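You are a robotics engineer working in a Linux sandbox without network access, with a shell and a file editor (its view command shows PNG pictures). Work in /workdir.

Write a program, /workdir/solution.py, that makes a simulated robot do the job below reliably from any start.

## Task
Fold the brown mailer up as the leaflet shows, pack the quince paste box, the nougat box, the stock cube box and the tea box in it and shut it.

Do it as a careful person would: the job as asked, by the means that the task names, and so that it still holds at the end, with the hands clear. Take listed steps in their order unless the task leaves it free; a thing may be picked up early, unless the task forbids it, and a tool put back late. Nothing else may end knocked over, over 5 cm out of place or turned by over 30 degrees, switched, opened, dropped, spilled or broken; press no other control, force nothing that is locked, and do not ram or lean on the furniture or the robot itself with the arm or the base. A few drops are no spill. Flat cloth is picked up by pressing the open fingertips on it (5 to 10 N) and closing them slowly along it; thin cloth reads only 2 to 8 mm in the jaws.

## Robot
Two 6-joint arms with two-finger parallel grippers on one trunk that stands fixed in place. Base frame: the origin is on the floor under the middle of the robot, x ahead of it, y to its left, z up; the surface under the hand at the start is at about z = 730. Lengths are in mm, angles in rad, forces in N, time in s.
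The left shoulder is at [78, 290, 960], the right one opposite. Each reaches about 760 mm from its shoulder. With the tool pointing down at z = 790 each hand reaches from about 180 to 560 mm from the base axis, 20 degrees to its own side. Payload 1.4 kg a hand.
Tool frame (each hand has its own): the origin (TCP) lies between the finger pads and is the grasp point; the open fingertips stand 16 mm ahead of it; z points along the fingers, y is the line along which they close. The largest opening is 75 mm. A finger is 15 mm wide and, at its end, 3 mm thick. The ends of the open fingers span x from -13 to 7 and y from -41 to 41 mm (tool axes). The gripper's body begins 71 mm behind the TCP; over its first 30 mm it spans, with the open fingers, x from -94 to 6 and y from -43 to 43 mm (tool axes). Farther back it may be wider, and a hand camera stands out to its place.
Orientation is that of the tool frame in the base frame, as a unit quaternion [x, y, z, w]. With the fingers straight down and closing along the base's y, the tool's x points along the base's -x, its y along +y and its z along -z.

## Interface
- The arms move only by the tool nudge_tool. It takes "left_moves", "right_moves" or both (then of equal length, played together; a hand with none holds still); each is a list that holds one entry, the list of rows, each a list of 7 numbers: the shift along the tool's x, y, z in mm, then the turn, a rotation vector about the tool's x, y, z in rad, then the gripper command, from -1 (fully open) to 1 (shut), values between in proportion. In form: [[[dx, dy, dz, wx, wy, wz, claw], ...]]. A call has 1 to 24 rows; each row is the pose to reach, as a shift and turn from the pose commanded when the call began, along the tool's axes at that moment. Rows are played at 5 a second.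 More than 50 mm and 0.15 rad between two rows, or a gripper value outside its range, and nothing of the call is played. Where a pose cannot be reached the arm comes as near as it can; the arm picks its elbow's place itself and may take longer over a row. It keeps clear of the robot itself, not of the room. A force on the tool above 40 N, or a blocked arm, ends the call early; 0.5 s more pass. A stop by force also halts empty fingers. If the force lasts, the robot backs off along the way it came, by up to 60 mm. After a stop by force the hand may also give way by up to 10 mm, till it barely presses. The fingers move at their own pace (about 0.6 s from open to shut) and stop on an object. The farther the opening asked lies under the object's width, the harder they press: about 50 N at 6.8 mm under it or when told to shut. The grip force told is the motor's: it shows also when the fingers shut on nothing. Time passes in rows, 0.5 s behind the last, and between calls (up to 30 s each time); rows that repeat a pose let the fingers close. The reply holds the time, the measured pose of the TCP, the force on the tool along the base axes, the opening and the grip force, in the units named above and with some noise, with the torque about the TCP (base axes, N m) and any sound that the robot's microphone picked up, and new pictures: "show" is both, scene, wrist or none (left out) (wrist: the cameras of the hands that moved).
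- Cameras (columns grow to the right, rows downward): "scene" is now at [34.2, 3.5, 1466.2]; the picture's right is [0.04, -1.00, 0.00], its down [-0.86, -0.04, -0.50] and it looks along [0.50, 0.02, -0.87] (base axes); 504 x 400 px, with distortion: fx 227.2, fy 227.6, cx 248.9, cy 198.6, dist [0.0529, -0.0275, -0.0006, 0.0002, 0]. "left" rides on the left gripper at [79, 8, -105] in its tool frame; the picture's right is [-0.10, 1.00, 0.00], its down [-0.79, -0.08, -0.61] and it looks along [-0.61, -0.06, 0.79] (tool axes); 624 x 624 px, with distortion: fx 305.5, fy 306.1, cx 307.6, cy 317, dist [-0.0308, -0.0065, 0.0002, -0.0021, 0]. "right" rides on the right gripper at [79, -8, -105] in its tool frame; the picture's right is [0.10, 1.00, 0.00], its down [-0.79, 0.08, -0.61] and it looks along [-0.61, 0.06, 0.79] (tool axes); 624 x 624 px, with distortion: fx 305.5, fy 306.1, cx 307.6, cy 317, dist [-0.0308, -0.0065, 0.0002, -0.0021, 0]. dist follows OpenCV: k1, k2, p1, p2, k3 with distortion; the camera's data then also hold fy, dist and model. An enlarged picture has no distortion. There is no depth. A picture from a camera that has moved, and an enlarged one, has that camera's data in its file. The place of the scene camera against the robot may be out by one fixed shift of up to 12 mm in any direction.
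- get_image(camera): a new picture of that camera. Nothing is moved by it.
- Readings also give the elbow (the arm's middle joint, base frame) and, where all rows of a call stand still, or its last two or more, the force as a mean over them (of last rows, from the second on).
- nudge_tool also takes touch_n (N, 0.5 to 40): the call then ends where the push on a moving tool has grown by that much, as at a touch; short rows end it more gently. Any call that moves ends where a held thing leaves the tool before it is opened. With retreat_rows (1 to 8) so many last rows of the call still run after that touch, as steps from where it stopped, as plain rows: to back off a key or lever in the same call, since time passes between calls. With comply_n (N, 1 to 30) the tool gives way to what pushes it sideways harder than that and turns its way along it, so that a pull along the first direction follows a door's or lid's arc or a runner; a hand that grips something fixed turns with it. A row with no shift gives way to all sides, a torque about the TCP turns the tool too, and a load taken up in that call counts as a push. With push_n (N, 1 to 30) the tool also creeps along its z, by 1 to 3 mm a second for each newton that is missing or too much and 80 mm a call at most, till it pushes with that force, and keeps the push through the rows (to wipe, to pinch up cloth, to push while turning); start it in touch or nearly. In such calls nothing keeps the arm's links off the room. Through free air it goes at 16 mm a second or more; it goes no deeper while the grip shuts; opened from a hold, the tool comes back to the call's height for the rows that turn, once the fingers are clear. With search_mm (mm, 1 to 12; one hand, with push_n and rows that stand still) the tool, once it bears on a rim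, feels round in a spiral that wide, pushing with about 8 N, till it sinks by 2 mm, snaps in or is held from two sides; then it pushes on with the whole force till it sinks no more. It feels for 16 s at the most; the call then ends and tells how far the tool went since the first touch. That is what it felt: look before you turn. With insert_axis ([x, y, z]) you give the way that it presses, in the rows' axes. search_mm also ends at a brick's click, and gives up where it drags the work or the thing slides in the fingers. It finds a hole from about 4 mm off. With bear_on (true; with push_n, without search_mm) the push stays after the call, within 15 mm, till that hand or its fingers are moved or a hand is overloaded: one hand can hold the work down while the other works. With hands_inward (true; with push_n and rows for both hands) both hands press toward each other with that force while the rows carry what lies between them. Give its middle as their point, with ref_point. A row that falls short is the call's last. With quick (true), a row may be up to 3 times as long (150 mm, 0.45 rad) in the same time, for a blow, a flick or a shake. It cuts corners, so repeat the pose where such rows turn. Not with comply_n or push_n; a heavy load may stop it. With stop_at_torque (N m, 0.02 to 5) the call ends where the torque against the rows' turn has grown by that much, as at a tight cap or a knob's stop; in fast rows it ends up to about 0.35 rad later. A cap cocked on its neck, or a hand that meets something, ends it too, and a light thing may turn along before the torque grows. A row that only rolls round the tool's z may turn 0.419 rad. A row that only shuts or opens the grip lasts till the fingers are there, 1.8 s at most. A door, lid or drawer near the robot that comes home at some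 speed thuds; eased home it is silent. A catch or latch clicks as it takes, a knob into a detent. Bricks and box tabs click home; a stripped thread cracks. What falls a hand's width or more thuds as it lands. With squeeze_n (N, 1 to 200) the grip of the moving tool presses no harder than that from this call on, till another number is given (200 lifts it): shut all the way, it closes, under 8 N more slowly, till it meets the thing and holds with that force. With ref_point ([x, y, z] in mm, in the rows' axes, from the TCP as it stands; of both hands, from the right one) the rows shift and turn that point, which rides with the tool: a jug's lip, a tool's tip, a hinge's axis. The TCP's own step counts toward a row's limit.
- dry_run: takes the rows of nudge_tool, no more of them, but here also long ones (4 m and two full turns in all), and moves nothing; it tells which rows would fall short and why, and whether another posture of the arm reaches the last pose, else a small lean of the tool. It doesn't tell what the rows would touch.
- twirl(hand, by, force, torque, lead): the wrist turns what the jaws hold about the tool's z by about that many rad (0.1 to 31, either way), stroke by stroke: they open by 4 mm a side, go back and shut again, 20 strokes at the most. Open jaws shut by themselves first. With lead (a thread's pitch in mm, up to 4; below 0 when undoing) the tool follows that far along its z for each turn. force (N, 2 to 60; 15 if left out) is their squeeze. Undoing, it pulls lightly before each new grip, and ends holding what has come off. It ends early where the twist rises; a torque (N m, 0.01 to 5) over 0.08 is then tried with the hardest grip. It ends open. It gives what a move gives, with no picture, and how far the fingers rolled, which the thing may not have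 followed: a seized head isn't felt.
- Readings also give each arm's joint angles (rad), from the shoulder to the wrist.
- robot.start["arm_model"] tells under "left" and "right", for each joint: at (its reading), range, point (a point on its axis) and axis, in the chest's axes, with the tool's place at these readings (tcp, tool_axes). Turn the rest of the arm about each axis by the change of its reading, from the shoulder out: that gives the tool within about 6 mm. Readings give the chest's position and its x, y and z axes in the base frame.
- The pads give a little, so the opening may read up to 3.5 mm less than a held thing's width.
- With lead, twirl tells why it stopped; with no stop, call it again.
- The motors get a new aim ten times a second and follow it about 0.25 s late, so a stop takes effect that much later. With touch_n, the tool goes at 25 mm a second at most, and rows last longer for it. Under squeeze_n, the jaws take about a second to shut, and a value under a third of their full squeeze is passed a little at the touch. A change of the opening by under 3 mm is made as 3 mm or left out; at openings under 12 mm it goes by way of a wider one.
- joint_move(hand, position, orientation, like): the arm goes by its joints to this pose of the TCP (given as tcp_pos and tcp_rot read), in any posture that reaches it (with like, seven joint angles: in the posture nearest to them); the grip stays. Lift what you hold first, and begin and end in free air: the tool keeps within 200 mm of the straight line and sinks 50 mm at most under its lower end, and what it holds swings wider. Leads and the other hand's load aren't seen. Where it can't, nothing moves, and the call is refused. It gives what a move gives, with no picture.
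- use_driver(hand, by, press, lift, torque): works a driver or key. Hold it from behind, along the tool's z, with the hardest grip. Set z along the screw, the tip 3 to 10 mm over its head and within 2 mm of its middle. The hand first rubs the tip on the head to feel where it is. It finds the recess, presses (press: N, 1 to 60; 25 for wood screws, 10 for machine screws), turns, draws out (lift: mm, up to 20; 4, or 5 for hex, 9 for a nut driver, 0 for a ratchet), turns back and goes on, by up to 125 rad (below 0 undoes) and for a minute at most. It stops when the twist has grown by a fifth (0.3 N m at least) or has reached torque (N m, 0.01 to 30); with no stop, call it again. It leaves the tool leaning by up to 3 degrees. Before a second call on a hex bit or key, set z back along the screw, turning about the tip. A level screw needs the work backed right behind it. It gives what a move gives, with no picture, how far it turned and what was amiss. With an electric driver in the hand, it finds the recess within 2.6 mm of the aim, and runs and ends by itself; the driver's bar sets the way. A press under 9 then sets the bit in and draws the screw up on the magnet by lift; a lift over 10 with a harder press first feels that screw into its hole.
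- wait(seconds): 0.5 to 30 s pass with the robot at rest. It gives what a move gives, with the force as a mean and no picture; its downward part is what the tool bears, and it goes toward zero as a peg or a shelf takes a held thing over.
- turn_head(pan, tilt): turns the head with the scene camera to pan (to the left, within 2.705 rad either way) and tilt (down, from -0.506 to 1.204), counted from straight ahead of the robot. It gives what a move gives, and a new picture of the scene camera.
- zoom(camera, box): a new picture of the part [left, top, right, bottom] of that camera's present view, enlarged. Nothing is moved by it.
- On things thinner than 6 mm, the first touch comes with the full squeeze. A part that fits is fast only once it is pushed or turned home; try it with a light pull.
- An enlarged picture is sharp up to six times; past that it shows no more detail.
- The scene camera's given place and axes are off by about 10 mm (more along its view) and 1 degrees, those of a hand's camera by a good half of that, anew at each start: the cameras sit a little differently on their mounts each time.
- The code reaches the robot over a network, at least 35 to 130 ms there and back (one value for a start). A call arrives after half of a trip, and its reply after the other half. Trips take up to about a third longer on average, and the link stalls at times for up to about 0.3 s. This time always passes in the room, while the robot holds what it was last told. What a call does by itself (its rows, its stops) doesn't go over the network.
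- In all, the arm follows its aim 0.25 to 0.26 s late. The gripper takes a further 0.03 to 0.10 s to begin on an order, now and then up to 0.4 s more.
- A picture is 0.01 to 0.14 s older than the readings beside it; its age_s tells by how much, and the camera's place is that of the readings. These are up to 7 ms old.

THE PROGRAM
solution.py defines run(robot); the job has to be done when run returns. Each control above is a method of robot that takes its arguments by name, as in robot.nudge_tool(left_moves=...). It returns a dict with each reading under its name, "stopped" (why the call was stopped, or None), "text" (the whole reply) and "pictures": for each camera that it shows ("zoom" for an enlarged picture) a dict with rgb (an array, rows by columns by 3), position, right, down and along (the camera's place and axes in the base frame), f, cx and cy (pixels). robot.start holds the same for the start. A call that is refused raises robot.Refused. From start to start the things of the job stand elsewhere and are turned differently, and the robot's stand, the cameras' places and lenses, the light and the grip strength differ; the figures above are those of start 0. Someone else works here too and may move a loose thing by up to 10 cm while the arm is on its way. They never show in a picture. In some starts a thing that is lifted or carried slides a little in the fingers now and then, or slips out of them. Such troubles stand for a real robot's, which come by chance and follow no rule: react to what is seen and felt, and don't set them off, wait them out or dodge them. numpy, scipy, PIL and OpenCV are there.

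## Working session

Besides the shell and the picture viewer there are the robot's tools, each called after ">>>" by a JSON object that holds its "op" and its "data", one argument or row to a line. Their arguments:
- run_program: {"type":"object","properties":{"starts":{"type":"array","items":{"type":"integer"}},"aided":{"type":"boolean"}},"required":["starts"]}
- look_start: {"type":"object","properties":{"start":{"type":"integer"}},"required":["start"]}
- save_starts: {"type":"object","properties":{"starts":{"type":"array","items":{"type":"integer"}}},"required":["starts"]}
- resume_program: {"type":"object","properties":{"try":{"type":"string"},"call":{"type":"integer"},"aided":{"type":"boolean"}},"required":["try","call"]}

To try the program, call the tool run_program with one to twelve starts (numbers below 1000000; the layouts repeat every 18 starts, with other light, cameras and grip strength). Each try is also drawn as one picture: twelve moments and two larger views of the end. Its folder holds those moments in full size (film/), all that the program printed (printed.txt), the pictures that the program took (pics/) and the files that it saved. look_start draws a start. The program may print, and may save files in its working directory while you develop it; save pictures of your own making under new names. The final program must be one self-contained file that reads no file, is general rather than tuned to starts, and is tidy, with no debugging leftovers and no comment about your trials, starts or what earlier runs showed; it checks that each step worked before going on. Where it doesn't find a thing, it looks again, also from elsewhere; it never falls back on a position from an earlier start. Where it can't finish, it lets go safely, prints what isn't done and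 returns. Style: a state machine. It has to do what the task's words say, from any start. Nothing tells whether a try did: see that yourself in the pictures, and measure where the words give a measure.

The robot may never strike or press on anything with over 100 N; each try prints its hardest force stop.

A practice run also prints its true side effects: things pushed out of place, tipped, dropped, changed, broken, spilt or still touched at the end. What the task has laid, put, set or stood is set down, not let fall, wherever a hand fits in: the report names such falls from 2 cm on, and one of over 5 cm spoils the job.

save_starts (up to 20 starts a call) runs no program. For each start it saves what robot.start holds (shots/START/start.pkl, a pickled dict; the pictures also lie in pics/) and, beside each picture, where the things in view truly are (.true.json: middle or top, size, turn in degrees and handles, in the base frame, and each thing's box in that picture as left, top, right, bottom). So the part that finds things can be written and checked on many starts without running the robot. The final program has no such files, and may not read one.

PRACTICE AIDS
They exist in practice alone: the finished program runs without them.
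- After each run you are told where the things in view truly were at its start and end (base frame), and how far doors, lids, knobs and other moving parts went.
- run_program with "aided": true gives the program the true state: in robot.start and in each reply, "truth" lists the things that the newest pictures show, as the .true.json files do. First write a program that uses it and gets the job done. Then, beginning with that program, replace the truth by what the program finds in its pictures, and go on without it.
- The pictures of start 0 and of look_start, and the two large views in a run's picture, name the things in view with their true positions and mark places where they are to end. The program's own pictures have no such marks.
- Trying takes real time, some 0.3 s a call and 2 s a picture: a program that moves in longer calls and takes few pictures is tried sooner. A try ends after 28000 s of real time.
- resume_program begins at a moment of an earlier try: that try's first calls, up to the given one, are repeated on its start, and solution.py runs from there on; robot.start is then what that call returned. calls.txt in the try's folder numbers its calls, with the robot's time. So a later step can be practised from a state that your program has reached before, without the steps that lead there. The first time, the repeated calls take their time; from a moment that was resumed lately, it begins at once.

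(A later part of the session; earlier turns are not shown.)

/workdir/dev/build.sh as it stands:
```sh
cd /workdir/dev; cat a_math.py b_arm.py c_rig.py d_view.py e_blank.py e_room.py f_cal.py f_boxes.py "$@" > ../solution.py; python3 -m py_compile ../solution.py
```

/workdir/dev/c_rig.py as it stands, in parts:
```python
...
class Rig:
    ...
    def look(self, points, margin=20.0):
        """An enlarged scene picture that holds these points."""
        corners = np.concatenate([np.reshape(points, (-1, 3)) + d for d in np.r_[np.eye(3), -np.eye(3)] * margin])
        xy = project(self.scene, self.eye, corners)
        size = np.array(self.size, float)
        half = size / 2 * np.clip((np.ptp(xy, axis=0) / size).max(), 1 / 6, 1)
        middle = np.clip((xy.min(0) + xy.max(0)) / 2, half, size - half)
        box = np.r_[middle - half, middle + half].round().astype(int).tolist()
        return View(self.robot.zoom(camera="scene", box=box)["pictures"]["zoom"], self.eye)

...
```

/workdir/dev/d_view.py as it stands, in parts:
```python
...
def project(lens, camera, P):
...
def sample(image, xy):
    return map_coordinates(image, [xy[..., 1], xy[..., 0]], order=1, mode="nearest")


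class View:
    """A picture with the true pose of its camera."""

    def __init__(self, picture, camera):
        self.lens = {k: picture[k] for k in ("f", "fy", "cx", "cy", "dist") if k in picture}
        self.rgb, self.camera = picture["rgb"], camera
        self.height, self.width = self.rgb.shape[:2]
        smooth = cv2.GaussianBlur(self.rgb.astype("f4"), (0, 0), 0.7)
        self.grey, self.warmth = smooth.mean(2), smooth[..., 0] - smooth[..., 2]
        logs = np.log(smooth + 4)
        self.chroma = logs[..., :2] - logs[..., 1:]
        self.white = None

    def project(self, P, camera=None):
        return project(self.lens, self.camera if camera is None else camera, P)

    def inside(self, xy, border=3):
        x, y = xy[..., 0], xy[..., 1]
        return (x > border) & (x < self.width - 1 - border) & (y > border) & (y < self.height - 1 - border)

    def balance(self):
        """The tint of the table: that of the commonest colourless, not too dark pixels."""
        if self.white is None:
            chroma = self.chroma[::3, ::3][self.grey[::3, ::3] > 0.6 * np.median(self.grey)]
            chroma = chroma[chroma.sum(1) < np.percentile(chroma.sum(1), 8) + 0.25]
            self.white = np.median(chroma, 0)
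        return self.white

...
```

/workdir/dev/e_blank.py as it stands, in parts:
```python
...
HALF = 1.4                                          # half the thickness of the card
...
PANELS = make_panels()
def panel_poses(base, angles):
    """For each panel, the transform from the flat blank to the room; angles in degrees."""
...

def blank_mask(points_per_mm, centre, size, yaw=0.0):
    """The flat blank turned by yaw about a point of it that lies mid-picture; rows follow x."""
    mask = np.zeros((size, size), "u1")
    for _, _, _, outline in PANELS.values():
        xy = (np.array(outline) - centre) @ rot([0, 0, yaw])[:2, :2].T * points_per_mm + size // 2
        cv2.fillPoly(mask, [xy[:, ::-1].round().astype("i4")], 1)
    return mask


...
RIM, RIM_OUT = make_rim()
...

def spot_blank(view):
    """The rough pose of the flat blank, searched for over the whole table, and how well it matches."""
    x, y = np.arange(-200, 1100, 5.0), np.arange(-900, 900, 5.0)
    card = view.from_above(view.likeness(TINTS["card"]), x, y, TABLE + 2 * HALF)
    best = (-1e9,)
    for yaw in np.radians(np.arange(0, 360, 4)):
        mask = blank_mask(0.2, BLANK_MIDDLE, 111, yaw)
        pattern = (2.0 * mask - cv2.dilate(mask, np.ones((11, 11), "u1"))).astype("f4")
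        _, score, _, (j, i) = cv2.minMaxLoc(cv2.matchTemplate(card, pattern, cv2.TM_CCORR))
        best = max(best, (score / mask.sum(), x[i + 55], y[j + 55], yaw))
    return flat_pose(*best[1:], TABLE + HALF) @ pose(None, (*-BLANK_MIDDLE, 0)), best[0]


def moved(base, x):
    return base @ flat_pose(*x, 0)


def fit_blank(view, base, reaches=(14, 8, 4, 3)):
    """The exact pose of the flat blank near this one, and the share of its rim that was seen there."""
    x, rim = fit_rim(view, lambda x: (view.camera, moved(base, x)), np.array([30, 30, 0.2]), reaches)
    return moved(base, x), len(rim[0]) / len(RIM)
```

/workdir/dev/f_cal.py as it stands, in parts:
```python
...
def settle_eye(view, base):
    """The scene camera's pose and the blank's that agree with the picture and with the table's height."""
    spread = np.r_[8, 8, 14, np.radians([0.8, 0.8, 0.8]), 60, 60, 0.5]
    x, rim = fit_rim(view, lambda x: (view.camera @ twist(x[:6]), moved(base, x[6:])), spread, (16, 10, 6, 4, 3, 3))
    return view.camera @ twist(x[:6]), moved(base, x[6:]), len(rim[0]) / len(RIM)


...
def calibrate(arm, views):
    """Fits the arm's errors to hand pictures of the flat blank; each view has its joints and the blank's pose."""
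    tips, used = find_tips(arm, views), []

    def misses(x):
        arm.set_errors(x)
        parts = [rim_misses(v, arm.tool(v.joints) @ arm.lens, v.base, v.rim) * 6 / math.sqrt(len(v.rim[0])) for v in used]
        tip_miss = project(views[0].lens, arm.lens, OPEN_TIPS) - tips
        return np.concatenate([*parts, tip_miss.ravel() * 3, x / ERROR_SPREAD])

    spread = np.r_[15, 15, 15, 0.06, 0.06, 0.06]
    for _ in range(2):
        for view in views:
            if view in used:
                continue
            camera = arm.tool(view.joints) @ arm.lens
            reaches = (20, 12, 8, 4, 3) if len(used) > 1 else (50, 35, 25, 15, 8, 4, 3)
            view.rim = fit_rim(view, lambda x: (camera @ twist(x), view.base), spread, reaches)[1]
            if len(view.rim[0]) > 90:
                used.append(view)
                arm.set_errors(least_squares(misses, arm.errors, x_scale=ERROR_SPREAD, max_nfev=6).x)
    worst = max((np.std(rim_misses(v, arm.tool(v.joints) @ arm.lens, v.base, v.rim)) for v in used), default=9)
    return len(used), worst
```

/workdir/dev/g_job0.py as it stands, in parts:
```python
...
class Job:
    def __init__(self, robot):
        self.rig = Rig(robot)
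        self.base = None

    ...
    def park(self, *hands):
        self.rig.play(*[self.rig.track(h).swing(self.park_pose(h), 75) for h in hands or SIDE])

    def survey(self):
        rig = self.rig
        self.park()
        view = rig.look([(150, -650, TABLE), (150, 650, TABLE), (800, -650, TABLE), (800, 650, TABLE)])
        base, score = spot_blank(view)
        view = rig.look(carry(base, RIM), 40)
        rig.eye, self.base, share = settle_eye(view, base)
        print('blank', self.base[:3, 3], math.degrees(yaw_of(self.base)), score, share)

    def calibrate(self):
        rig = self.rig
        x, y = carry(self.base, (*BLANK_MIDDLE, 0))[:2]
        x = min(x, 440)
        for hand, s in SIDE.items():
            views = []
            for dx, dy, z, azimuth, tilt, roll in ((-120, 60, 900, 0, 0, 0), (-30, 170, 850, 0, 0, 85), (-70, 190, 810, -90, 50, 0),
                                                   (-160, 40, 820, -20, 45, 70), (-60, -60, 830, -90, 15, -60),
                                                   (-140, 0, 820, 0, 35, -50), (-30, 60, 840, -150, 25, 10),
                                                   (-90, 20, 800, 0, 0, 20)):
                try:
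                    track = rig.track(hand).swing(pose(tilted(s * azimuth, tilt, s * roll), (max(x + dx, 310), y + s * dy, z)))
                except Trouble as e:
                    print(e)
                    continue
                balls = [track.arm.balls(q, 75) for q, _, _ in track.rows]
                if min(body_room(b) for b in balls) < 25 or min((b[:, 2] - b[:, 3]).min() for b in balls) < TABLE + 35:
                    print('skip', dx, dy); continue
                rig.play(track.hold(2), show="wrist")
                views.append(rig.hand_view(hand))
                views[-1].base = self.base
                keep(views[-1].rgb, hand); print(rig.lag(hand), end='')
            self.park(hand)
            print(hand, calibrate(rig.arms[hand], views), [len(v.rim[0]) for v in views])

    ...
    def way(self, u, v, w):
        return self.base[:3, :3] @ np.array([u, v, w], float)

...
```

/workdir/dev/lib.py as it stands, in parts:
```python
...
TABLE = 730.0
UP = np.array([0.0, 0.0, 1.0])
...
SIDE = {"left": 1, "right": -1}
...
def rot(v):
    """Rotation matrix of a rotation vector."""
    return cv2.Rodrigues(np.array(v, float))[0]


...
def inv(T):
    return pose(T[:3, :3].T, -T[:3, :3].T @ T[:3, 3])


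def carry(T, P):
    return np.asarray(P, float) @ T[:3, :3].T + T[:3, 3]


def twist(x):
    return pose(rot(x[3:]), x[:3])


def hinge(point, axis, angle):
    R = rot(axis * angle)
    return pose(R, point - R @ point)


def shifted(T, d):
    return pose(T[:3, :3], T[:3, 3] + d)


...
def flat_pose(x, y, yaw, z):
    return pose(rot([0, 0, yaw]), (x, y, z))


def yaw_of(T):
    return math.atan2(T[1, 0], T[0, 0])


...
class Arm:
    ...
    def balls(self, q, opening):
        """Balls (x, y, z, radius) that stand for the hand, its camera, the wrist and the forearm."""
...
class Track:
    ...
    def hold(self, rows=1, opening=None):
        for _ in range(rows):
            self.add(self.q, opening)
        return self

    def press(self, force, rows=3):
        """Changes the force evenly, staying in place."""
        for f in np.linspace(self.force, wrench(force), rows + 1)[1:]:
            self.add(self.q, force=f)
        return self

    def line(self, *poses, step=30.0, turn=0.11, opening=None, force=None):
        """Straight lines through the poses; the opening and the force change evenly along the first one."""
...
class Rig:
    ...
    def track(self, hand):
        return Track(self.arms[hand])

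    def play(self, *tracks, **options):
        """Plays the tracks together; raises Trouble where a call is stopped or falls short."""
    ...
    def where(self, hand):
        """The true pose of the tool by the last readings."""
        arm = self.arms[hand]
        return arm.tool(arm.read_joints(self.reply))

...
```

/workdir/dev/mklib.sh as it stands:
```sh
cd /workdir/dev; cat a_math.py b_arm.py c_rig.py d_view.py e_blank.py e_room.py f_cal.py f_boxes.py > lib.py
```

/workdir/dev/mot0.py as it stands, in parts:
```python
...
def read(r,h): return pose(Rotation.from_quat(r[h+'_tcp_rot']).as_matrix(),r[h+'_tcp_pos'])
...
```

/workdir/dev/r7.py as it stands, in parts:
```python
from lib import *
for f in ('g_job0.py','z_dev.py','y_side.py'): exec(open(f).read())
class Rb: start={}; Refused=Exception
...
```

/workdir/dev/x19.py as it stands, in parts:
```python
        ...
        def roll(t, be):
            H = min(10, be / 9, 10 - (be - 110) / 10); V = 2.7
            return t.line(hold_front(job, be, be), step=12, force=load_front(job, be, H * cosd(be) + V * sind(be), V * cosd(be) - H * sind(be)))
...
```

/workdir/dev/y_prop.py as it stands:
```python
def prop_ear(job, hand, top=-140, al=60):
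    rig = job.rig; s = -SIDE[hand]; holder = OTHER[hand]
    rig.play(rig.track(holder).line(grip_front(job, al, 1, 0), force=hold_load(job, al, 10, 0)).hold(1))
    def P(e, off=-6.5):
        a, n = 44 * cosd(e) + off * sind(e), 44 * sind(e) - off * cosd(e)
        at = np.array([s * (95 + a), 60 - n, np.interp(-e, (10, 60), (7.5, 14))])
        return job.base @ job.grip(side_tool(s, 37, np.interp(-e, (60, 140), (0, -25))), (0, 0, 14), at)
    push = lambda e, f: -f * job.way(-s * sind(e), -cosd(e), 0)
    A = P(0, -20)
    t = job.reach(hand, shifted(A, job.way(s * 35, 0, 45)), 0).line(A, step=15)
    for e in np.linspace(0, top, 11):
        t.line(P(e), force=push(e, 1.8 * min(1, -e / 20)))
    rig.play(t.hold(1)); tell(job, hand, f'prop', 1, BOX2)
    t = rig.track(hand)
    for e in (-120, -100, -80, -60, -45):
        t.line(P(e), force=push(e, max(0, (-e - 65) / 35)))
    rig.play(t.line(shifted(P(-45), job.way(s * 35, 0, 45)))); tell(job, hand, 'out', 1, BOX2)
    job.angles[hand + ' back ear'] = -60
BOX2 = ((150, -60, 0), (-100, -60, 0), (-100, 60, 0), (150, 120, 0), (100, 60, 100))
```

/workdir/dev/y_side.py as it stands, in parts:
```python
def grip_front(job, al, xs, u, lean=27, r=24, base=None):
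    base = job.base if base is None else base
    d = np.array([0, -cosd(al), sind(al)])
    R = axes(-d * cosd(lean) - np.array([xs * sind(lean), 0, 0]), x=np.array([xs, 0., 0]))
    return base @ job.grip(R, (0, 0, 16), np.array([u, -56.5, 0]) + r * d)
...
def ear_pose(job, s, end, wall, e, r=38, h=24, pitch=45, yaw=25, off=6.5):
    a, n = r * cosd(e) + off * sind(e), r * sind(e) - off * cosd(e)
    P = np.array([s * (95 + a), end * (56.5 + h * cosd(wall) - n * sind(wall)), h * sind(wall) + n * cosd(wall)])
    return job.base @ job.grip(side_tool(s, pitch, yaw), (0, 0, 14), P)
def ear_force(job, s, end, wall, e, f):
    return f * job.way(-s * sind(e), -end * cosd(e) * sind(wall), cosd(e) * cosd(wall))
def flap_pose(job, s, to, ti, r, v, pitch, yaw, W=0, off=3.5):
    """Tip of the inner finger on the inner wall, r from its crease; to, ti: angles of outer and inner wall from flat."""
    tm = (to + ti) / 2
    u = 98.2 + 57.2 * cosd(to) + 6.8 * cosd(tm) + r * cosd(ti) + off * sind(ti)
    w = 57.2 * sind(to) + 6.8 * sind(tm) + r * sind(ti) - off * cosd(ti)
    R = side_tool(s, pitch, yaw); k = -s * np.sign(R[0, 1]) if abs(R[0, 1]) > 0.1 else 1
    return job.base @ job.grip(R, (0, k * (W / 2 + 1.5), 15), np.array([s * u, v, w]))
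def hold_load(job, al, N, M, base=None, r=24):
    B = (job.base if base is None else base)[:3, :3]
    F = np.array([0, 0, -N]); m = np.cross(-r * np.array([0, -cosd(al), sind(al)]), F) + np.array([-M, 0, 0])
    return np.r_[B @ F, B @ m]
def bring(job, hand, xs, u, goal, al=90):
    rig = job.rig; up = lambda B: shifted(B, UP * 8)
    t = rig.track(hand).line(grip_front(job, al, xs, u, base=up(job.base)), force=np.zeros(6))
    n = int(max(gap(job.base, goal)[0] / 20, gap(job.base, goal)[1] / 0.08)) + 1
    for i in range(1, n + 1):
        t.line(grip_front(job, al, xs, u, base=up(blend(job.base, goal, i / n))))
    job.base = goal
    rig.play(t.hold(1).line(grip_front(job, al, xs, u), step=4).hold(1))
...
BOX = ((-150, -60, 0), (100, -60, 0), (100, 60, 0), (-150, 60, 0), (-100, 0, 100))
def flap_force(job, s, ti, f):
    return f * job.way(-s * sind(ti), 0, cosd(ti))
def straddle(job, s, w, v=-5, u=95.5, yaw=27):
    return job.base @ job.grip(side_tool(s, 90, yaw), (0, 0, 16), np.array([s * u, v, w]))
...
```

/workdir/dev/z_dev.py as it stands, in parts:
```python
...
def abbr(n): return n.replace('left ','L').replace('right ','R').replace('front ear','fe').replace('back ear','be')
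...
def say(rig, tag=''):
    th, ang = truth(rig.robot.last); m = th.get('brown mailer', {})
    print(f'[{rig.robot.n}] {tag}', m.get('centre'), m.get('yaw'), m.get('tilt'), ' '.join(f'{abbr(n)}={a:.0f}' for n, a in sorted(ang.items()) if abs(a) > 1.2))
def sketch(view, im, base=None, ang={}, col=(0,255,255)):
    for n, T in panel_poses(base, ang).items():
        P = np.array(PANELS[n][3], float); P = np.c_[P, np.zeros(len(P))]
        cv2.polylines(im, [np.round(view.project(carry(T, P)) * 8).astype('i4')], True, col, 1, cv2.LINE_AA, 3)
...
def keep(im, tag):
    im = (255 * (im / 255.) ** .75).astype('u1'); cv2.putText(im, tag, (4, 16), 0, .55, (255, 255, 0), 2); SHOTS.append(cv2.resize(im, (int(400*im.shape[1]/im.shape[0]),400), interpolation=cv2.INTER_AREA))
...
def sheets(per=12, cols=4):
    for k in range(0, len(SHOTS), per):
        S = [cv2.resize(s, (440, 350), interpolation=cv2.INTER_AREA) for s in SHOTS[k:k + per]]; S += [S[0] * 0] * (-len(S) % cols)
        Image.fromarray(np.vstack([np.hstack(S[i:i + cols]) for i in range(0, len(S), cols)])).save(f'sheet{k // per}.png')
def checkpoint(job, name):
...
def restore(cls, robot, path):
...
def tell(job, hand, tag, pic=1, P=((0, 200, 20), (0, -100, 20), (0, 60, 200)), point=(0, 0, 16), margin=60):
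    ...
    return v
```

>>> {"op": "resume_program", "data": {
  "try": "037_start11",
  "call": 101,
  "aided": true
}}

```text
start 11: the program ran to its end; ended at 308 s after 61 calls; force stops 0; side effects: ob box front is still touched; ob box left front ear is still touched; picture: runs/050_start11/film.png
truly, at the start (base frame, mm): brown mailer middle [392.0, 9.0, 731.0], turned -80.0 degrees; quince paste box middle [584.0, 423.0, 739.0], turned 153.0 degrees; brown mailer inside top [396.0, 10.0, 733.0], turned -80.0 degrees; nougat box middle [426.0, -305.0, 739.0], turned -129.0 degrees; stock cube box middle [591.0, 259.0, 739.0], turned -99.0 degrees; tea box middle [580.0, -180.0, 739.0], turned -139.0 degrees; brown mailer left inner wall middle [360.0, 197.0, 731.0], turned to 0.0 degrees (shut 90.0, open 0.0); brown mailer left wall top middle [365.0, 166.0, 731.0], turned to 0.0 degrees (shut 90.0, open 0.0); brown mailer left outer wall middle [370.0, 135.0, 731.0], turned to -0.0 degrees (shut 90.0, open 0.0); brown mailer left front ear middle [289.0, 113.0, 731.0], turned to -0.0 degrees (shut 90.0, open 0.0); brown mailer left back ear middle [454.0, 142.0, 731.0], turned to 0.0 degrees (shut 90.0, open 0.0); brown mailer right front ear middle [330.0, -123.0, 731.0], turned to -0.0 degrees (shut 90.0, open 0.0); brown mailer front wall middle [309.0, -5.0, 731.0], turned to 0.0 degrees (shut 90.0, open 0.0); brown mailer right outer wall middle [414.0, -116.0, 731.0], turned to -0.0 degrees (shut 90.0, open 0.0); brown mailer left lid wing middle [541.0, 145.0, 731.0], turned to 0.0 degrees (shut 90.0, open 0.0); brown mailer right wall top middle [419.0, -147.0, 731.0], turned to 0.0 degrees (shut 90.0, open 0.0)
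truly, at the end (base frame, mm): brown mailer middle [419.0, 4.0, 732.0], turned -90.0 degrees; quince paste box middle [462.0, 429.0, 739.0], turned -180.0 degrees; brown mailer inside top [423.0, 4.0, 733.0], turned -90.0 degrees; stock cube box middle [323.0, 429.0, 739.0], turned 180.0 degrees; brown mailer left front ear middle [388.0, 96.0, 758.0], turned to 97.4 degrees (shut 90.0, open 0.0); brown mailer left outer wall middle [419.0, 131.0, 732.0], turned to 0.1 degrees (shut 90.0, open 0.0); brown mailer front wall middle [363.0, 4.0, 760.0], turned to 91.8 degrees (shut 90.0, open 0.0); brown mailer left back ear middle [454.0, 105.0, 761.0], turned to 76.6 degrees (shut 90.0, open 0.0); brown mailer right front ear middle [363.0, -116.0, 759.0], turned to 0.0 degrees (shut 90.0, open 0.0); brown mailer left wall top middle [419.0, 163.0, 733.0], turned to 31.1 degrees (shut 90.0, open 0.0); brown mailer left inner wall middle [419.0, 190.0, 749.0], turned to -0.8 degrees (shut 90.0, open 0.0); brown mailer right outer wall middle [419.0, -123.0, 732.0], turned to 0.5 degrees (shut 90.0, open 0.0); brown mailer back wall middle [479.0, 4.0, 760.0], turned to 83.1 degrees (shut 90.0, open 0.0); brown mailer right wall top middle [419.0, -155.0, 732.0], turned to 0.0 degrees (shut 90.0, open 0.0); brown mailer left lid wing middle [488.0, 112.0, 844.0], turned to 0.5 degrees (shut 90.0, open 0.0); brown mailer right back ear middle [500.0, -103.0, 756.0], turned to -59.5 degrees (shut 90.0, open 0.0)
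truly, parts that move: brown mailer left inner wall turns from 90 (shut) to 0 (open) degrees: 0 at the start, -0.8 to 14.1 on the way, -0.8 at the end; brown mailer left wall top turns from 90 (shut) to 0 (open) degrees: 0 at the start, 0 to 31.1 on the way, 31.1 at the end; brown mailer left outer wall turns from 90 (shut) to 0 (open) degrees: -0 at the start, -0 to 5.2 on the way, 0.1 at the end; brown mailer left front ear turns from 90 (shut) to 0 (open) degrees: -0 at the start, -0 to 168.6 on the way, 97.4 at the end; brown mailer left back ear turns from 90 (shut) to 0 (open) degrees: 0 at the start, 0 to 149.7 on the way, 76.6 at the end; brown mailer right front ear turns from 90 (shut) to 0 (open) degrees: -0 at the start, -0 to -0 on the way, 0 at the end; brown mailer front wall turns from 90 (shut) to 0 (open) degrees: 0 at the start, 0 to 92 on the way, 91.8 at the end; brown mailer right outer wall turns from 90 (shut) to 0 (open) degrees: -0 at the start, -0 to 0.6 on the way, 0.5 at the end
. -0.  0.] [127]  [423.0, 6.0, 732.0] -91.0 0 back=83 front=92 Lbe=150 Lfe=89
out tip [-177.   31.   82.] lag [-1. -1.  0.] F [ 0.  0. -0.] [129]  [423.0, 6.0, 732.0] -91.0 0 front=92 Lbe=77 Lfe=69
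CHECKPOINT ears call 129
under tip [-204.  -12.    6.] lag [-2.  0. -2.] F [-2.  1. -2.] [132]  [418.0, -1.0, 750.0] -90.0 10 back=80 front=79 Lbe=77 Lfe=69 Louter=2
down tip [-197.  -11.   32.] lag [-2.  1. -4.] F [-2.  2. -3.] [134]  [419.0, 4.0, 731.0] -90.0 0 back=83 front=91 Lbe=77 Lfe=69 Linner=14 Louter=5 Ltop=21
outer50 tip [-150.  -16.   91.] lag [ 5. -4.  5.] F [-1.  1. -1.] [136]  [419.0, 4.0, 731.0] -90.0 0 front=91 Lbe=77 Lfe=69 Ltop=31
outer70 tip [-117.  -14.  104.] lag [ 5. -2.  4.] F [-1.  0. -2.] [138]  [419.0, 4.0, 731.0] -90.0 0 front=92 Lbe=77 Lfe=69 Ltop=31
outer90 tip [-79. -13. 104.] lag [ 8. -1.  1.] F [-1. -2.  0.] [140]  [419.0, 4.0, 731.0] -90.0 0 back=83 front=92 Lbe=77 Lfe=69
inner125 tip [-59. -16.  96.] lag [17. -5. -3.] F [-2. -1.  1.] [142]  [419.0, 4.0, 731.0] -90.0 0 back=83 front=92 Lbe=77 Lfe=69
inner140 tip [-60. -18.  87.] lag [13. -6. -5.] F [-1. -1. -0.] [144]  [419.0, 4.0, 731.0] -90.0 0 back=83 front=92 Lbe=77 Lfe=69
inner160 tip [-79. -23.  69.] lag [  0. -11. -11.] F [-0.  0.  2.] [146]  [419.0, 4.0, 731.0] -90.0 0 back=83 front=92 Lbe=77 Lfe=69 Ltop=31
inner180 tip [-102.  -28.   50.] lag [ -9. -16. -15.] F [1. 1. 1.] [148]  [419.0, 4.0, 731.0] -90.0 0 front=92 Lbe=77 Lfe=69 Ltop=31
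inner200 tip [-111.  -28.   37.] lag [-18. -16. -14.] F [-0.  0.  1.] [150]  [419.0, 4.0, 732.0] -90.0 0 back=83 front=92 Lbe=77 Lfe=69 Ltop=31
inner220 tip [-123.  -23.   27.] lag [-23. -11. -11.] F [-0. -1.  3.] [152]  [419.0, 4.0, 732.0] -90.0 0 back=83 front=92 Lbe=77 Lfe=69 Ltop=31
CHECKPOINT over call 152
W55 tip [-100.  -20.   17.] lag [-4. -7. -4.] F [-1. -1.  1.] [154]  [419.0, 4.0, 732.0] -90.0 0 back=83 front=92 Lbe=77 Lfe=69 Ltop=31
54.6 0.0
W35 tip [-97. -18.  13.] lag [-2. -5. -3.] F [-1. -1.  2.] [156]  [419.0, 4.0, 732.0] -90.0 0 back=83 front=92 Lbe=77 Lfe=73 Ltop=31
35.0 0.0
W20 tip [-95. -14.  15.] lag [ 0. -2. -1.] F [-0. -1. -0.] [158]  [419.0, 4.0, 732.0] -90.0 0 back=83 front=92 Lbe=77 Lfe=84 Ltop=31
19.8 0.0
W12 tip [-95. -13.  15.] lag [ 1. -1. -0.] F [-0.  0. -1.] [160]  [419.0, 4.0, 732.0] -90.0 0 back=83 front=92 Lbe=77 Lfe=90 Ltop=31
11.9 0.2
W6 tip [-95. -13.  15.] lag [ 1. -1. -0.] F [-1.  0. -0.] [162]  [419.0, 4.0, 732.0] -90.0 0 back=83 front=92 Lbe=77 Lfe=97 Ltop=31
5.9 0.4
CHECKPOINT squeezed call 162
```

```bash
cd /workdir/runs; head -14 050_start11/printed.txt
```

```text
prop tip [64. 92. 14.] lag [ 0. -0. -0.] F [1. 1. 0.] [106]  [440.0, 108.0, 735.0] -130.0 3 back=69 front=62 Rbe=-140
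out tip [166.  86.  56.] lag [ 1. -1. -1.] F [-1. -0. -2.] [108]  [440.0, 108.0, 736.0] -130.0 4 back=70 front=63 Rbe=-98
free tip [-176. -347.  213.] lag [ 4. -1. -1.] F [ 2. -0. -1.] [112]  [443.0, 109.0, 736.0] -129.0 3 front=62
brought tip [ 45. -54.  28.] lag [-0.  2.  2.] F [-2. -0.  4.] [117]  [436.0, 29.0, 732.0] -90.0 0 back=80 front=90 Rbe=-49
held tip [ 42. -51.  26.] lag [-3.  6.  1.] F [-2.  2. 12.] [119]  [422.0, 10.0, 733.0] -89.0 1 back=80 front=89 Rbe=-71
ear-1 tip [-67. -29.  26.] lag [-3.  3.  2.] F [-3.  4. -1.] [122]  [422.0, 9.0, 732.0] -89.0 1 back=80 front=89 Lfe=169
out tip [-177.  -30.   77.] lag [-1. -1. -2.] F [ 1. -1. -1.] [124]  [422.0, 9.0, 732.0] -89.0 1 back=80 front=89 Lfe=89
ear1 tip [-62.  43.  32.] lag [2. 7. 5.] F [-0. -0.  0.] [127]  [423.0, 6.0, 732.0] -91.0 0 back=83 front=92 Lbe=150 Lfe=89
out tip [-177.   31.   82.] lag [-1. -1.  0.] F [ 0.  0. -0.] [129]  [423.0, 6.0, 732.0] -91.0 0 front=92 Lbe=77 Lfe=69
CHECKPOINT ears call 129
under tip [-204.  -12.    6.] lag [-2.  0. -2.] F [-2.  1. -2.] [132]  [418.0, -1.0, 750.0] -90.0 10 back=80 front=79 Lbe=77 Lfe=69 Louter=2
down tip [-197.  -11.   32.] lag [-2.  1. -4.] F [-2.  2. -3.] [134]  [419.0, 4.0, 731.0] -90.0 0 back=83 front=91 Lbe=77 Lfe=69 Linner=14 Louter=5 Ltop=21
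outer50 tip [-150.  -16.   91.] lag [ 5. -4.  5.] F [-1.  1. -1.] [136]  [419.0, 4.0, 731.0] -90.0 0 front=91 Lbe=77 Lfe=69 Ltop=31
outer70 tip [-117.  -14.  104.] lag [ 5. -2.  4.] F [-1.  0. -2.] [138]  [419.0, 4.0, 731.0] -90.0 0 front=92 Lbe=77 Lfe=69 Ltop=31
```

```bash
cd /workdir/runs; ls 050_start11/pics | head -20; ls 050_start11/pics | wc -l; cat 050_start11/pics/$(ls 050_start11/pics | grep json | head -1); du -sh /workdir/runs; python3 - <<'EOF'
import json
d=json.load(open('/workdir/shots/11/pics/'+[f for f in __import__('os').listdir('/workdir/shots/11/pics') if 'scene.true' in f][0]))
print(json.dumps(d)[:900])
EOF
```

```text
136_zoom.json
136_zoom.png
142_zoom.json
142_zoom.png
144_zoom.json
144_zoom.png
149_zoom.json
149_zoom.png
155_zoom.json
155_zoom.png
157_zoom.json
157_zoom.png
160_zoom.json
160_zoom.png
162_zoom.json
162_zoom.png
166_zoom.json
166_zoom.png
168_zoom.json
168_zoom.png
52
{"position": [46.8, -10.3, 1480.2], "right": [-0.11, -0.9939, -0.0001], "down": [-0.769, 0.0852, -0.6336], "along": [0.6298, -0.0697, -0.7737], "f": 909.6, "cx": 452.8, "cy": 2.3, "age_s": 0.044}616M	/workdir/runs
{"time_s": 0.0, "things": [{"name": "brown mailer", "centre": [392.0, 9.0, 731.0], "size": [196.0, 113.0, 3.0], "yaw": -80.0, "tilt": 0, "foot_top_z": [730.0, 733.0], "box": [199, 236, 262, 279]}, {"name": "quince paste box", "centre": [584.0, 423.0, 739.0], "size": [80.0, 52.0, 19.0], "yaw": 153.0, "tilt": 0, "foot_top_z": [730.0, 749.0]}, {"name": "brown mailer inside", "top": [396.0, 10.0, 733.0], "size": [152.0, 86.0], "yaw": -80.0}, {"name": "nougat box", "centre": [426.0, -305.0, 739.0], "size": [110.0, 36.0, 18.0], "yaw": -129.0, "tilt": 0, "foot_top_z": [730.0, 748.0], "box": [299, 227, 331, 251]}, {"name": "stock cube box", "centre": [591.0, 259.0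, 739.0], "size": [74.0, 50.0, 18.0], "yaw": -99.0, "tilt": 0, "foot_top_z": [730.0, 748.0], "box": [152, 208, 175, 221]}, {"name": "tea box", "centre": [580.0, -180.0, 739.0], "size": [72.0, 54.0, 19.0], "yaw": -139.0, "tilt": 0, "foot
```

```bash
cd /workdir/dev; cp e_blank.py old_e_blank.py; cp f_cal.py old_f_cal.py; python3 - <<'EOF'
s=open('e_blank.py').read()
head=s[:s.index('def blank_mask')]
new='''def make_edges():
    """Points along the edges of both faces of all panels: the panel's number, the point and the edge's direction."""
    found = []
    for k, (_, _, _, outline) in enumerate(PANELS.values()):
        for a, b in zip(np.array(outline, float), np.roll(outline, -1, 0)):
            length = np.linalg.norm(b - a)
            t, count = (b - a) / length, int(length / 4) * (length >= 5)
            found += [(k, *a + t * (1.5 + (i + 0.5) / count * (length - 3)), w, *t, 0) for i in range(count) for w in (HALF, -HALF)]
    found = np.array(found)
    return found[:, 0].astype(int), found[:, 1:4], found[:, 4:]


EDGE_PANEL, EDGE_POINT, EDGE_WAY = make_edges()
BLANK_MIDDLE = np.array([0.0, 60.0])


def edge_points(poses, chosen=slice(None), along=0.0):
    T = np.array(list(poses.values()))[EDGE_PANEL[chosen]]
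    return np.einsum("nij,nj->ni", T[:, :3, :3], EDGE_POINT[chosen] + along * EDGE_WAY[chosen]) + T[:, :3, 3]


def draw_mailer(view, camera, poses):
    """Where the mailer would show in the picture: a mask of twice the picture's size."""
    mask = np.zeros((2 * view.height, 2 * view.width), "u1")
    for name, T in poses.items():
        outline = np.array(PANELS[name][3], float)
        faces = [view.project(carry(T, np.c_[outline, np.full(len(outline), w)]), camera) for w in (HALF, -HALF)]
        a, b = [((2 * face + 0.5).clip(-4000, 4000) * 8).round().astype("i4") for face in faces]
        for shape in [a, b, *np.stack([a, b, np.roll(b, 1, 0), np.roll(a, 1, 0)], 1)]:
            cv2.fillPoly(mask, [shape], 1, shift=3)
    return mask


def covered(mask, xy):
    x, y = np.moveaxis((2 * xy + 0.5).round().astype(int), -1, 0)
    return mask[y.clip(0, len(mask) - 1), x.clip(0, mask.shape[1] - 1)] > 0


def expected_rim(view, camera, poses):
    """The edge points that should stand out against the room: their numbers, pixels and outward directions."""
    P = edge_points(poses)
    at = view.project(P, camera)
    t = view.project(edge_points(poses, along=1.0), camera) - at
    n = np.c_[t[:, 1], -t[:, 0]] / (np.linalg.norm(t, axis=1)[:, None] + 1e-9)
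    mask = draw_mailer(view, camera, poses)
    n[covered(mask, at + 4 * n)] *= -1
    good = ~np.any([covered(mask, at + d * n) for d in (1.2, 3, 6, 9)], 0) & covered(mask, at - 3 * n)
    out = (at * n).sum(1).reshape(-1, 2)
    twin = np.arange(len(at)) ^ 1
    good &= ~(good[twin] & (((at[twin] - at) * n).sum(1) > 0))
    good &= view.inside(at) & ((P - camera[:3, 3]) @ camera[:3, 2] > 20) & view.in_sight(P)
    return np.flatnonzero(good), at[good], n[good]


def find_rim(view, camera, poses, reach):
    """Where the mailer's rim shows within reach pixels of its expected place, and how many points were looked for."""
    chosen, at, n = expected_rim(view, camera, poses)
    s = np.arange(-reach - 3, reach + 3.01, 0.5)
    profile = sample(view.warmth, at[:, None] + s[None, :, None] * n[:, None])
    fall, s = profile[:, :-4] - profile[:, 4:], s[2:-2]
    k = np.argmax((fall * (1 - 0.3 * (s / (reach + 2)) ** 2))[:, 4:-4], 1) + 4
    i, around = np.arange(len(at)), np.arange(-4, 5)
    weight = np.clip(fall[i[:, None], k[:, None] + around] - 0.4 * fall[i, k][:, None], 1e-6, None)
    edge = at + (s[k] + (weight * around * 0.5).sum(1) / weight.sum(1))[:, None] * n
    card, beside = sample(view.grey, edge - 3 * n), sample(view.grey, edge + 3 * n)
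    good = view.inside(edge) & (fall[i, k] > 0.1 * card + 3) & (beside > 0.55 * card)
    return (chosen[good], edge[good], n[good]), len(chosen)


def rim_misses(view, camera, poses, rim):
    chosen, edge, n = rim
    return ((view.project(edge_points(poses, chosen), camera) - edge) * n).sum(1)


def fit_rim(view, model, spread, reaches):
    """Fits model(x) -> (camera, panel poses) to the rim, x being expected within spread of zero.

    Gives x, the rim found and its share of the rim looked for."""
    x = np.zeros(len(spread))
    for reach in reaches:
        rim, wanted = find_rim(view, *model(x), reach)
        if len(rim[0]) < 25:
            return x, tuple(part[:0] for part in rim), 0.0
        x = least_squares(lambda x: np.r_[rim_misses(view, *model(x), rim), x / spread * reach / 8], x,
                          loss="cauchy", f_scale=reach / 6, x_scale=spread, max_nfev=12).x
    good = np.abs(rim_misses(view, *model(x), rim)) < 1.2
    return x, tuple(part[good] for part in rim), good.sum() / wanted


def blank_mask(points_per_mm, centre, size, yaw=0.0):
    """The flat blank turned by yaw about a point of it that lies mid-picture; rows follow x."""
    mask = np.zeros((size, size), "u1")
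    for _, _, _, outline in PANELS.values():
        xy = (np.array(outline) - centre) @ rot([0, 0, yaw])[:2, :2].T * points_per_mm + size // 2
        cv2.fillPoly(mask, [xy[:, ::-1].round().astype("i4")], 1)
    return mask


'''
spot=s[s.index('def spot_blank'):s.index('def fit_blank')]
fit='''def fit_mailer(view, base, angles, loose=(), reaches=(14, 8, 4, 3)):
    """The exact pose of the mailer near this one, with the angles of the loose panels, and the share of its rim seen."""
    def state(x):
        return moved(base, x[:3]), {**angles, **{name: angles.get(name, 0) + d for name, d in zip(loose, x[3:])}}

    x, _, share = fit_rim(view, lambda x: (view.camera, panel_poses(*state(x))), np.r_[30, 30, 0.2, [10] * len(loose)], reaches)
    return *state(x), share
'''
open('e_blank.py','w').write(head+new.replace("    out = (at * n).sum(1).reshape(-1, 2)\n","")+spot+fit)
c=open('f_cal.py').read()
c=c.replace("x, rim = fit_rim(view, lambda x: (view.camera @ twist(x[:6]), moved(base, x[6:])), spread, (16, 10, 6, 4, 3, 3))","x, _, share = fit_rim(view, lambda x: (view.camera @ twist(x[:6]), panel_poses(moved(base, x[6:]), {})), spread, (16, 10, 6, 4, 3, 3))").replace("moved(base, x[6:]), len(rim[0]) / len(RIM)","moved(base, x[6:]), share").replace("v.base","v.poses").replace("view.base","view.poses")
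open('f_cal.py','w').write(c)
v=open('d_view.py').read()
v=v.replace("def __init__(self, picture, camera):","def __init__(self, picture, camera, balls=np.zeros((0, 4))):").replace("self.rgb, self.camera = picture[\"rgb\"], camera","self.rgb, self.camera, self.balls = picture[\"rgb\"], camera, balls")
v=v.replace("    def balance(self):",'''    def in_sight(self, P):
        """Which of the points are neither behind an arm nor seen close beside one."""
        eye = self.camera[:3, 3]
        rays, to = P - eye, self.balls[:, :3] - eye
        rays /= np.linalg.norm(rays, axis=1)[:, None]
        return ((to * to).sum(1) - (rays @ to.T) ** 2 > (self.balls[:, 3] + 5) ** 2).all(1)

    def balance(self):''')
open('d_view.py','w').write(v)
r=open('c_rig.py').read()
r=r.replace('''        return View(self.robot.zoom(camera="scene", box=box)["pictures"]["zoom"], self.eye)''','''        balls = np.concatenate([arm.balls(arm.q, arm.opening) for arm in self.arms.values()])
        return View(self.robot.zoom(camera="scene", box=box)["pictures"]["zoom"], self.eye, balls)''')
open('c_rig.py','w').write(r)
z=open('z_dev.py').read()
z+='''def sync(job, tag, loose=('back', 'lid'), pic=1):
    rig = job.rig; poses = panel_poses(job.base, job.angles)
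    view = rig.look(edge_points(poses), 10); t0 = time.time()
    b, a, share = fit_mailer(view, job.base, job.angles, loose)
    print(tag, 'fit', b[:2, 3], '%.1f' % math.degrees(yaw_of(b)), 'moved', (inv(job.base) @ b)[:2, 3], {abbr(k): round(a[k]) for k in loose}, 'share %.2f' % share, end=' '); say(rig)
    job.base = b; job.angles = a
    if pic:
        im = view.rgb.copy(); sketch(view, im, b, a)
        for p in find_rim(view, view.camera, panel_poses(b, a), 3)[0][1]: cv2.circle(im, tuple(p.round().astype(int).tolist()), 1, (255, 0, 0), -1)
        keep(im, f'{rig.robot.n} {tag}')
'''
open('z_dev.py','w').write(z)
EOF
sed -i 's/views\[-1\].base = self.base/views[-1].poses = panel_poses(self.base, {})/; s/carry(base, RIM)/edge_points(panel_poses(base, {}))/' g_job0.py; sh mklib.sh; python3 -c "import lib; print(len(lib.EDGE_PANEL))"
```

```text
2724
```

```bash
cd /workdir/dev; cat > y_side2.py <<'EOF'
def holder_to(job, al, N=0, M=0, lift=0, tilt=0, step=8):
    hand, xs, u = job.hold
    B = shifted(job.base, UP * lift) @ hinge(np.array([0, 56.5, 0]), np.array([-1., 0, 0]), math.radians(tilt))
    return job.rig.track(hand).line(grip_front(job, al, xs, u, base=B), force=hold_load(job, al, N, M), step=step)
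def regrip(job, hand, xs, u, N=4):
    rig = job.rig; al = job.angles['front']
    rig.play(job.reach(hand, grip_front(job, al, xs, u, r=85), 40).line(grip_front(job, al, xs, u), step=12).hold(1).hold(4, 0))
    assert rig.reply[hand + '_gripper_width'] > 1; job.angles['front'] = 90; job.hold = (hand, xs, u)
    rig.play(holder_to(job, 90, N, 100))
def resync(job, tag, **k):
    sync(job, tag, **k); hand, xs, u = job.hold
    job.hold = (hand, xs, carry(inv(job.base) @ job.rig.where(hand), (0, 0, 16))[0])
def fold_ear(job, hand, end, wall, top=152):
    rig = job.rig; s = -SIDE[hand]
    yaw = lambda e: np.interp(e, (0, 150), (0, 35) if end > 0 else (10, 25))
    pitch = lambda e: 44 if end > 0 else np.interp(e, (0, 90), (50, 70))
    P = lambda e, **k: ear_pose(job, s, end, wall, e, pitch=pitch(e), yaw=yaw(e), **k)
    A = P(0, off=24)
    t = job.reach(hand, shifted(A, job.way(s * 55, 0, 55)), 0).line(A, step=15)
    for e in np.arange(0, top + 1, top / 10):
        t.line(P(e), force=ear_force(job, s, end, wall, e, 1.8 * min(1, e / 20)))
    rig.play(t.hold(1)); tell(job, hand, f'ear{end}', 1, BOX)
    t = rig.track(hand)
    for e in (135, 115, 95, 75, 60):
        t.line(P(e), force=ear_force(job, s, end, wall, e, max(0, (e - 85) / 40)))
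    rig.play(t.line(shifted(P(60), job.way(s * 55, 0, 55)))); tell(job, hand, 'out', 0, BOX)
    job.angles[hand + (' back ear' if end > 0 else ' front ear')] = 80
def raise_side(job, hand):
    rig = job.rig; s = -SIDE[hand]
    P = lambda to, ti, r=40, W=0: flap_pose(job, s, to, ti, r, -12, np.clip(ti - 40, 35, 90), np.interp(ti, (0, 120), (10, 27)), W)
    A = shifted(P(0, 0), UP * 12)
    rig.play(job.reach(hand, shifted(A, job.way(s * 45, 0, 30)), 0).line(shifted(A, job.way(s * 40, 0, 0)), step=15), holder_to(job, 85, lift=32))
    rig.play(rig.track(hand).line(A, step=12).hold(1)); tell(job, hand, 'under', 0, BOX)
    rig.play(rig.track(hand).line(P(20, 26), step=8), holder_to(job, 82).press(hold_load(job, 82, 13, 80)).hold(1)); tell(job, hand, 'down', 0, BOX)
    t = rig.track(hand)
    for to in np.arange(25, 91, 5): t.line(P(to, to + min(20, to - 19)), force=flap_force(job, s, to + 20, 1.7))
    rig.play(t.hold(1)); tell(job, hand, f'outer', 1, BOX)
    rig.play(holder_to(job, 93, 13, 400).hold(1)); tell(job, hand, f'braced', 0, BOX)
    for ti, W in ((125, 0), (140, 10), (160, 40), (180, 75), (200, 75), (220, 75)):
        rig.play(rig.track(hand).line(P(90, ti, 40, W), opening=W, step=8, force=flap_force(job, s, ti, 3)).hold(1))
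        if ti in (160, 220): tell(job, hand, f'inner{ti}', 0, BOX)
    for W, w in ((55, 20), (35, 15), (20, 14), (12, 14), (7, 14)):
        rig.play(rig.track(hand).line(straddle(job, s, w, -12), opening=W, force=(0, 0, -2 * (W > 30)), step=4).hold(1))
        if W in (20, 7): tell(job, hand, f'W{W}', 0, BOX); print(rig.reply[hand + '_gripper_width'], rig.reply[hand + '_finger_force'])
EOF
cat > x27.py <<'EOF'
def run(robot):
    job = restore(Job, robot, '/workdir/runs/037_start11/ck_up.pkl'); rig = job.rig
    try:
        P = lambda x, y, psi: flat_pose(x, y, math.radians(psi - 90), TABLE + HALF)
        job.angles = {'front': 90, 'back': 66}
        bring(job, 'left', 1, 0, P(440, 110, -40))
        prop_ear(job, 'right')
        job.park('right')
        rig.play(rig.track('left').line(grip_front(job, 62, 1, 0), force=np.zeros(6)).hold(3, 30).line(grip_front(job, 62, 1, 0, r=90))); job.park('left')
        job.angles['front'] = 62; job.angles['back'] = 72
        sync(job, 'free', ('front', 'back', 'lid'))
        regrip(job, 'right', 1, 45)
        bring(job, 'right', 1, 45, P(445, 25, 0))
        job.base = P(420, 0, 0); job.angles['back'] = 80
        rig.play(holder_to(job, 90, 4, 100).press(hold_load(job, 90, 10, 100)).hold(1)); resync(job, 'held')
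        rig.play(holder_to(job, 90, 10, 100))
        fold_ear(job, 'left', 1, 80, top=155)
        fold_ear(job, 'left', -1, 90, top=150)
        checkpoint(job, 'ears')
        raise_side(job, 'left'); s = -1
        checkpoint(job, 'squeezed')
        for tilt in (3, 6):
            B = job.base @ hinge(np.array([0, 56.5, 0]), np.array([-1., 0, 0]), math.radians(tilt))
            rig.play(rig.track('left').line(B @ inv(job.base) @ straddle(job, s, 14, -12), force=(0, 0, -10), step=2).hold(2), holder_to(job, 92, -4, 300, tilt=tilt, step=2))
            tell(job, 'left', f'tilt{tilt}', 1, BOX)
        checkpoint(job, 'tilted')
    finally:
        sheets()
EOF
sh build.sh g_job0.py z_dev.py y_roll.py y_side.py y_prop.py y_side2.py x27.py
```

```text
(no output)
```

>>> {"op": "resume_program", "data": {
  "try": "037_start11",
  "call": 101,
  "aided": true
}}

```text
start 11: the program ran to its end; ended at 311 s after 55 calls; force stops 0; side effects: ob box front is still touched; ob box left side is still touched; ob box left inner is still touched; picture: runs/051_start11/film.png
truly, at the start (base frame, mm): brown mailer middle [392.0, 9.0, 731.0], turned -80.0 degrees; quince paste box middle [584.0, 423.0, 739.0], turned 153.0 degrees; brown mailer inside top [396.0, 10.0, 733.0], turned -80.0 degrees; nougat box middle [426.0, -305.0, 739.0], turned -129.0 degrees; stock cube box middle [591.0, 259.0, 739.0], turned -99.0 degrees; tea box middle [580.0, -180.0, 739.0], turned -139.0 degrees; brown mailer left inner wall middle [360.0, 197.0, 731.0], turned to 0.0 degrees (shut 90.0, open 0.0); brown mailer left wall top middle [365.0, 166.0, 731.0], turned to 0.0 degrees (shut 90.0, open 0.0); brown mailer left outer wall middle [370.0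, 135.0, 731.0], turned to -0.0 degrees (shut 90.0, open 0.0); brown mailer left front ear middle [289.0, 113.0, 731.0], turned to -0.0 degrees (shut 90.0, open 0.0); brown mailer left back ear middle [454.0, 142.0, 731.0], turned to 0.0 degrees (shut 90.0, open 0.0); brown mailer right front ear middle [330.0, -123.0, 731.0], turned to -0.0 degrees (shut 90.0, open 0.0); brown mailer front wall middle [309.0, -5.0, 731.0], turned to 0.0 degrees (shut 90.0, open 0.0); brown mailer right outer wall middle [414.0, -116.0, 731.0], turned to -0.0 degrees (shut 90.0, open 0.0); brown mailer left lid wing middle [541.0, 145.0, 731.0], turned to 0.0 degrees (shut 90.0, open 0.0); brown mailer right wall top middle [419.0, -147.0, 731.0], turned to 0.0 degrees (shut 90.0, open 0.0)
truly, at the end (base frame, mm): brown mailer middle [426.0, -8.0, 740.0], turned -91.0 degrees; quince paste box middle [462.0, 429.0, 739.0], turned -180.0 degrees; brown mailer inside top [430.0, -8.0, 741.0], turned -91.0 degrees; stock cube box middle [323.0, 429.0, 739.0], turned 180.0 degrees; brown mailer left outer wall middle [430.0, 92.0, 765.0], turned to 90.0 degrees (shut 90.0, open 0.0); brown mailer left inner wall middle [430.0, 85.0, 768.0], turned to 111.4 degrees (shut 90.0, open 0.0); brown mailer left wall top middle [432.0, 89.0, 795.0], turned to 68.6 degrees (shut 90.0, open 0.0); brown mailer front wall middle [373.0, -6.0, 773.0], turned to 91.5 degrees (shut 90.0, open 0.0); brown mailer left back ear middle [464.0, 88.0, 763.0], turned to 89.6 degrees (shut 90.0, open 0.0); brown mailer right front ear middle [371.0, -125.0, 777.0], turned to 0.0 degrees (shut 90.0, open 0.0); brown mailer right outer wall middle [424.0, -134.0, 745.0], turned to 0.3 degrees (shut 90.0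, open 0.0); brown mailer left lid wing middle [507.0, 103.0, 841.0], turned to -1.3 degrees (shut 90.0, open 0.0); brown mailer back wall middle [488.0, -8.0, 763.0], turned to 83.8 degrees (shut 90.0, open 0.0); brown mailer right wall top middle [424.0, -166.0, 746.0], turned to 0.1 degrees (shut 90.0, open 0.0); brown mailer right back ear middle [508.0, -113.0, 761.0], turned to -66.3 degrees (shut 90.0, open 0.0); brown mailer lid middle [505.0, -5.0, 844.0], turned to -0.6 degrees (shut 90.0, open 0.0)
truly, parts that move: brown mailer left inner wall turns from 90 (shut) to 0 (open) degrees: 0 at the start, 0 to 111.4 on the way, 111.4 at the end; brown mailer left wall top turns from 90 (shut) to 0 (open) degrees: 0 at the start, 0 to 69.1 on the way, 68.6 at the end; brown mailer left outer wall turns from 90 (shut) to 0 (open) degrees: -0 at the start, -0 to 90.4 on the way, 90 at the end; brown mailer left front ear turns from 90 (shut) to 0 (open) degrees: -0 at the start, -0 to 165.8 on the way, 89.6 at the end; brown mailer left back ear turns from 90 (shut) to 0 (open) degrees: 0 at the start, 0 to 159.9 on the way, 89.6 at the end; brown mailer right front ear turns from 90 (shut) to 0 (open) degrees: -0 at the start, -0 to -0 on the way, 0 at the end; brown mailer front wall turns from 90 (shut) to 0 (open) degrees: 0 at the start, 0 to 92.5 on the way, 91.5 at the end; brown mailer right outer wall turns from 90 (shut) to 0 (open) degrees: -0 at the start, -0 to 0.5 on the way, 0.3 at the end
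Rbe=-98
free fit [450.7 112. ] -128.8 moved [-8.4  6.9] {'front': 56, 'back': 75, 'lid': -2} share 0.62 [112]  [441.0, 111.0, 736.0] -129.0 3 front=62
held fit [427.2   0.5] -90.6 moved [-0.5  7.2] {'back': 81, 'lid': 0} share 0.91 [118]  [423.0, 0.0, 732.0] -90.0 1 back=81 front=90 Rbe=-74
ear1 tip [-65.  45.  29.] lag [-2.  5.  1.] F [-2. -4.  3.] [122]  [425.0, -3.0, 733.0] -91.0 2 back=78 front=92 Lbe=160 Lwing=-2
out tip [-174.   32.   84.] lag [-0.  0. -0.] F [ 1.  1. -2.] [124]  [425.0, -3.0, 733.0] -91.0 2 back=78 front=92 Lbe=82 Lwing=-1
ear-1 tip [-66. -28.  24.] lag [-1.  3.  0.] F [-1.  4.  0.] [126]  [424.0, -3.0, 733.0] -91.0 1 back=79 front=92 Lbe=82 Lfe=166
out tip [-175.  -28.   79.] lag [-1. -2.  1.] F [ 0.  1. -1.] [128]  [424.0, -3.0, 733.0] -91.0 1 back=79 front=92 Lbe=82 Lfe=87
CHECKPOINT ears call 128
under tip [-200.  -12.    7.] lag [ 2. -0. -1.] F [-1.  2. -2.] [131]  [426.0, -6.0, 753.0] -91.0 11 back=79 front=74 Lbe=82 Lfe=87
down tip [-196.  -13.   32.] lag [-0. -1. -4.] F [-2.  2. -3.] [133]  [423.0, -8.0, 733.0] -92.0 1 back=79 front=84 Lbe=82 Lfe=87 Linner=7 Louter=12 Ltop=8
outer tip [-85. -13. 103.] lag [ 3. -1.  1.] F [-2. -2. -0.] [135]  [423.0, -8.0, 733.0] -92.0 1 front=84 Lbe=90 Lfe=90 Linner=6 Louter=90 Ltop=7 Lwing=-1
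braced tip [-85. -13. 103.] lag [ 3. -1.  1.] F [-2. -1.  0.] [137]  [423.0, -8.0, 731.0] -92.0 0 back=84 front=92 Lbe=90 Lfe=90 Linner=6 Louter=90 Ltop=7 Lwing=-1
inner160 tip [-76. -12.  81.] lag [ 3. -0.  1.] F [-0. -1.  3.] [141]  [423.0, -8.0, 731.0] -92.0 0 front=92 Lbe=90 Lfe=90 Linner=13 Louter=90 Ltop=54 Lwing=-1
inner220 tip [-96. -12.  39.] lag [ 2. -1.  1.] F [2. 1. 4.] [145]  [423.0, -8.0, 731.0] -92.0 0 back=84 front=92 Lbe=90 Lfe=90 Linner=64 Louter=90 Ltop=68 Lwing=-1
W20 tip [-85. -13.  18.] lag [10. -1.  3.] F [ 1. -2. -0.] [149]  [423.0, -8.0, 731.0] -92.0 0 back=84 front=92 Lbe=90 Lfe=90 Linner=98 Louter=90 Ltop=69 Lwing=-1
19.8 0.5
W7 tip [-89. -13.  18.] lag [ 6. -1.  3.] F [ 1. -1. -0.] [152]  [423.0, -8.0, 731.0] -92.0 0 back=84 front=92 Lbe=90 Lfe=90 Linner=111 Louter=90 Ltop=69 Lwing=-1
9.0 14.9
CHECKPOINT squeezed call 152
tilt3 tip [-90. -15.  19.] lag [ 5. -3.  0.] F [-0. -2. 11.] [154]  [425.0, -8.0, 737.0] -91.0 3 back=84 front=92 Lbe=90 Lfe=90 Linner=111 Louter=90 Ltop=69 Lwing=-1
tilt6 tip [-90. -13.  22.] lag [ 5. -3. -0.] F [-1. -2. 12.] [156]  [426.0, -8.0, 740.0] -91.0 6 back=84 front=92 Lbe=90 Lfe=90 Linner=111 Louter=90 Ltop=69 Lwing=-1
CHECKPOINT tilted call 156
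```

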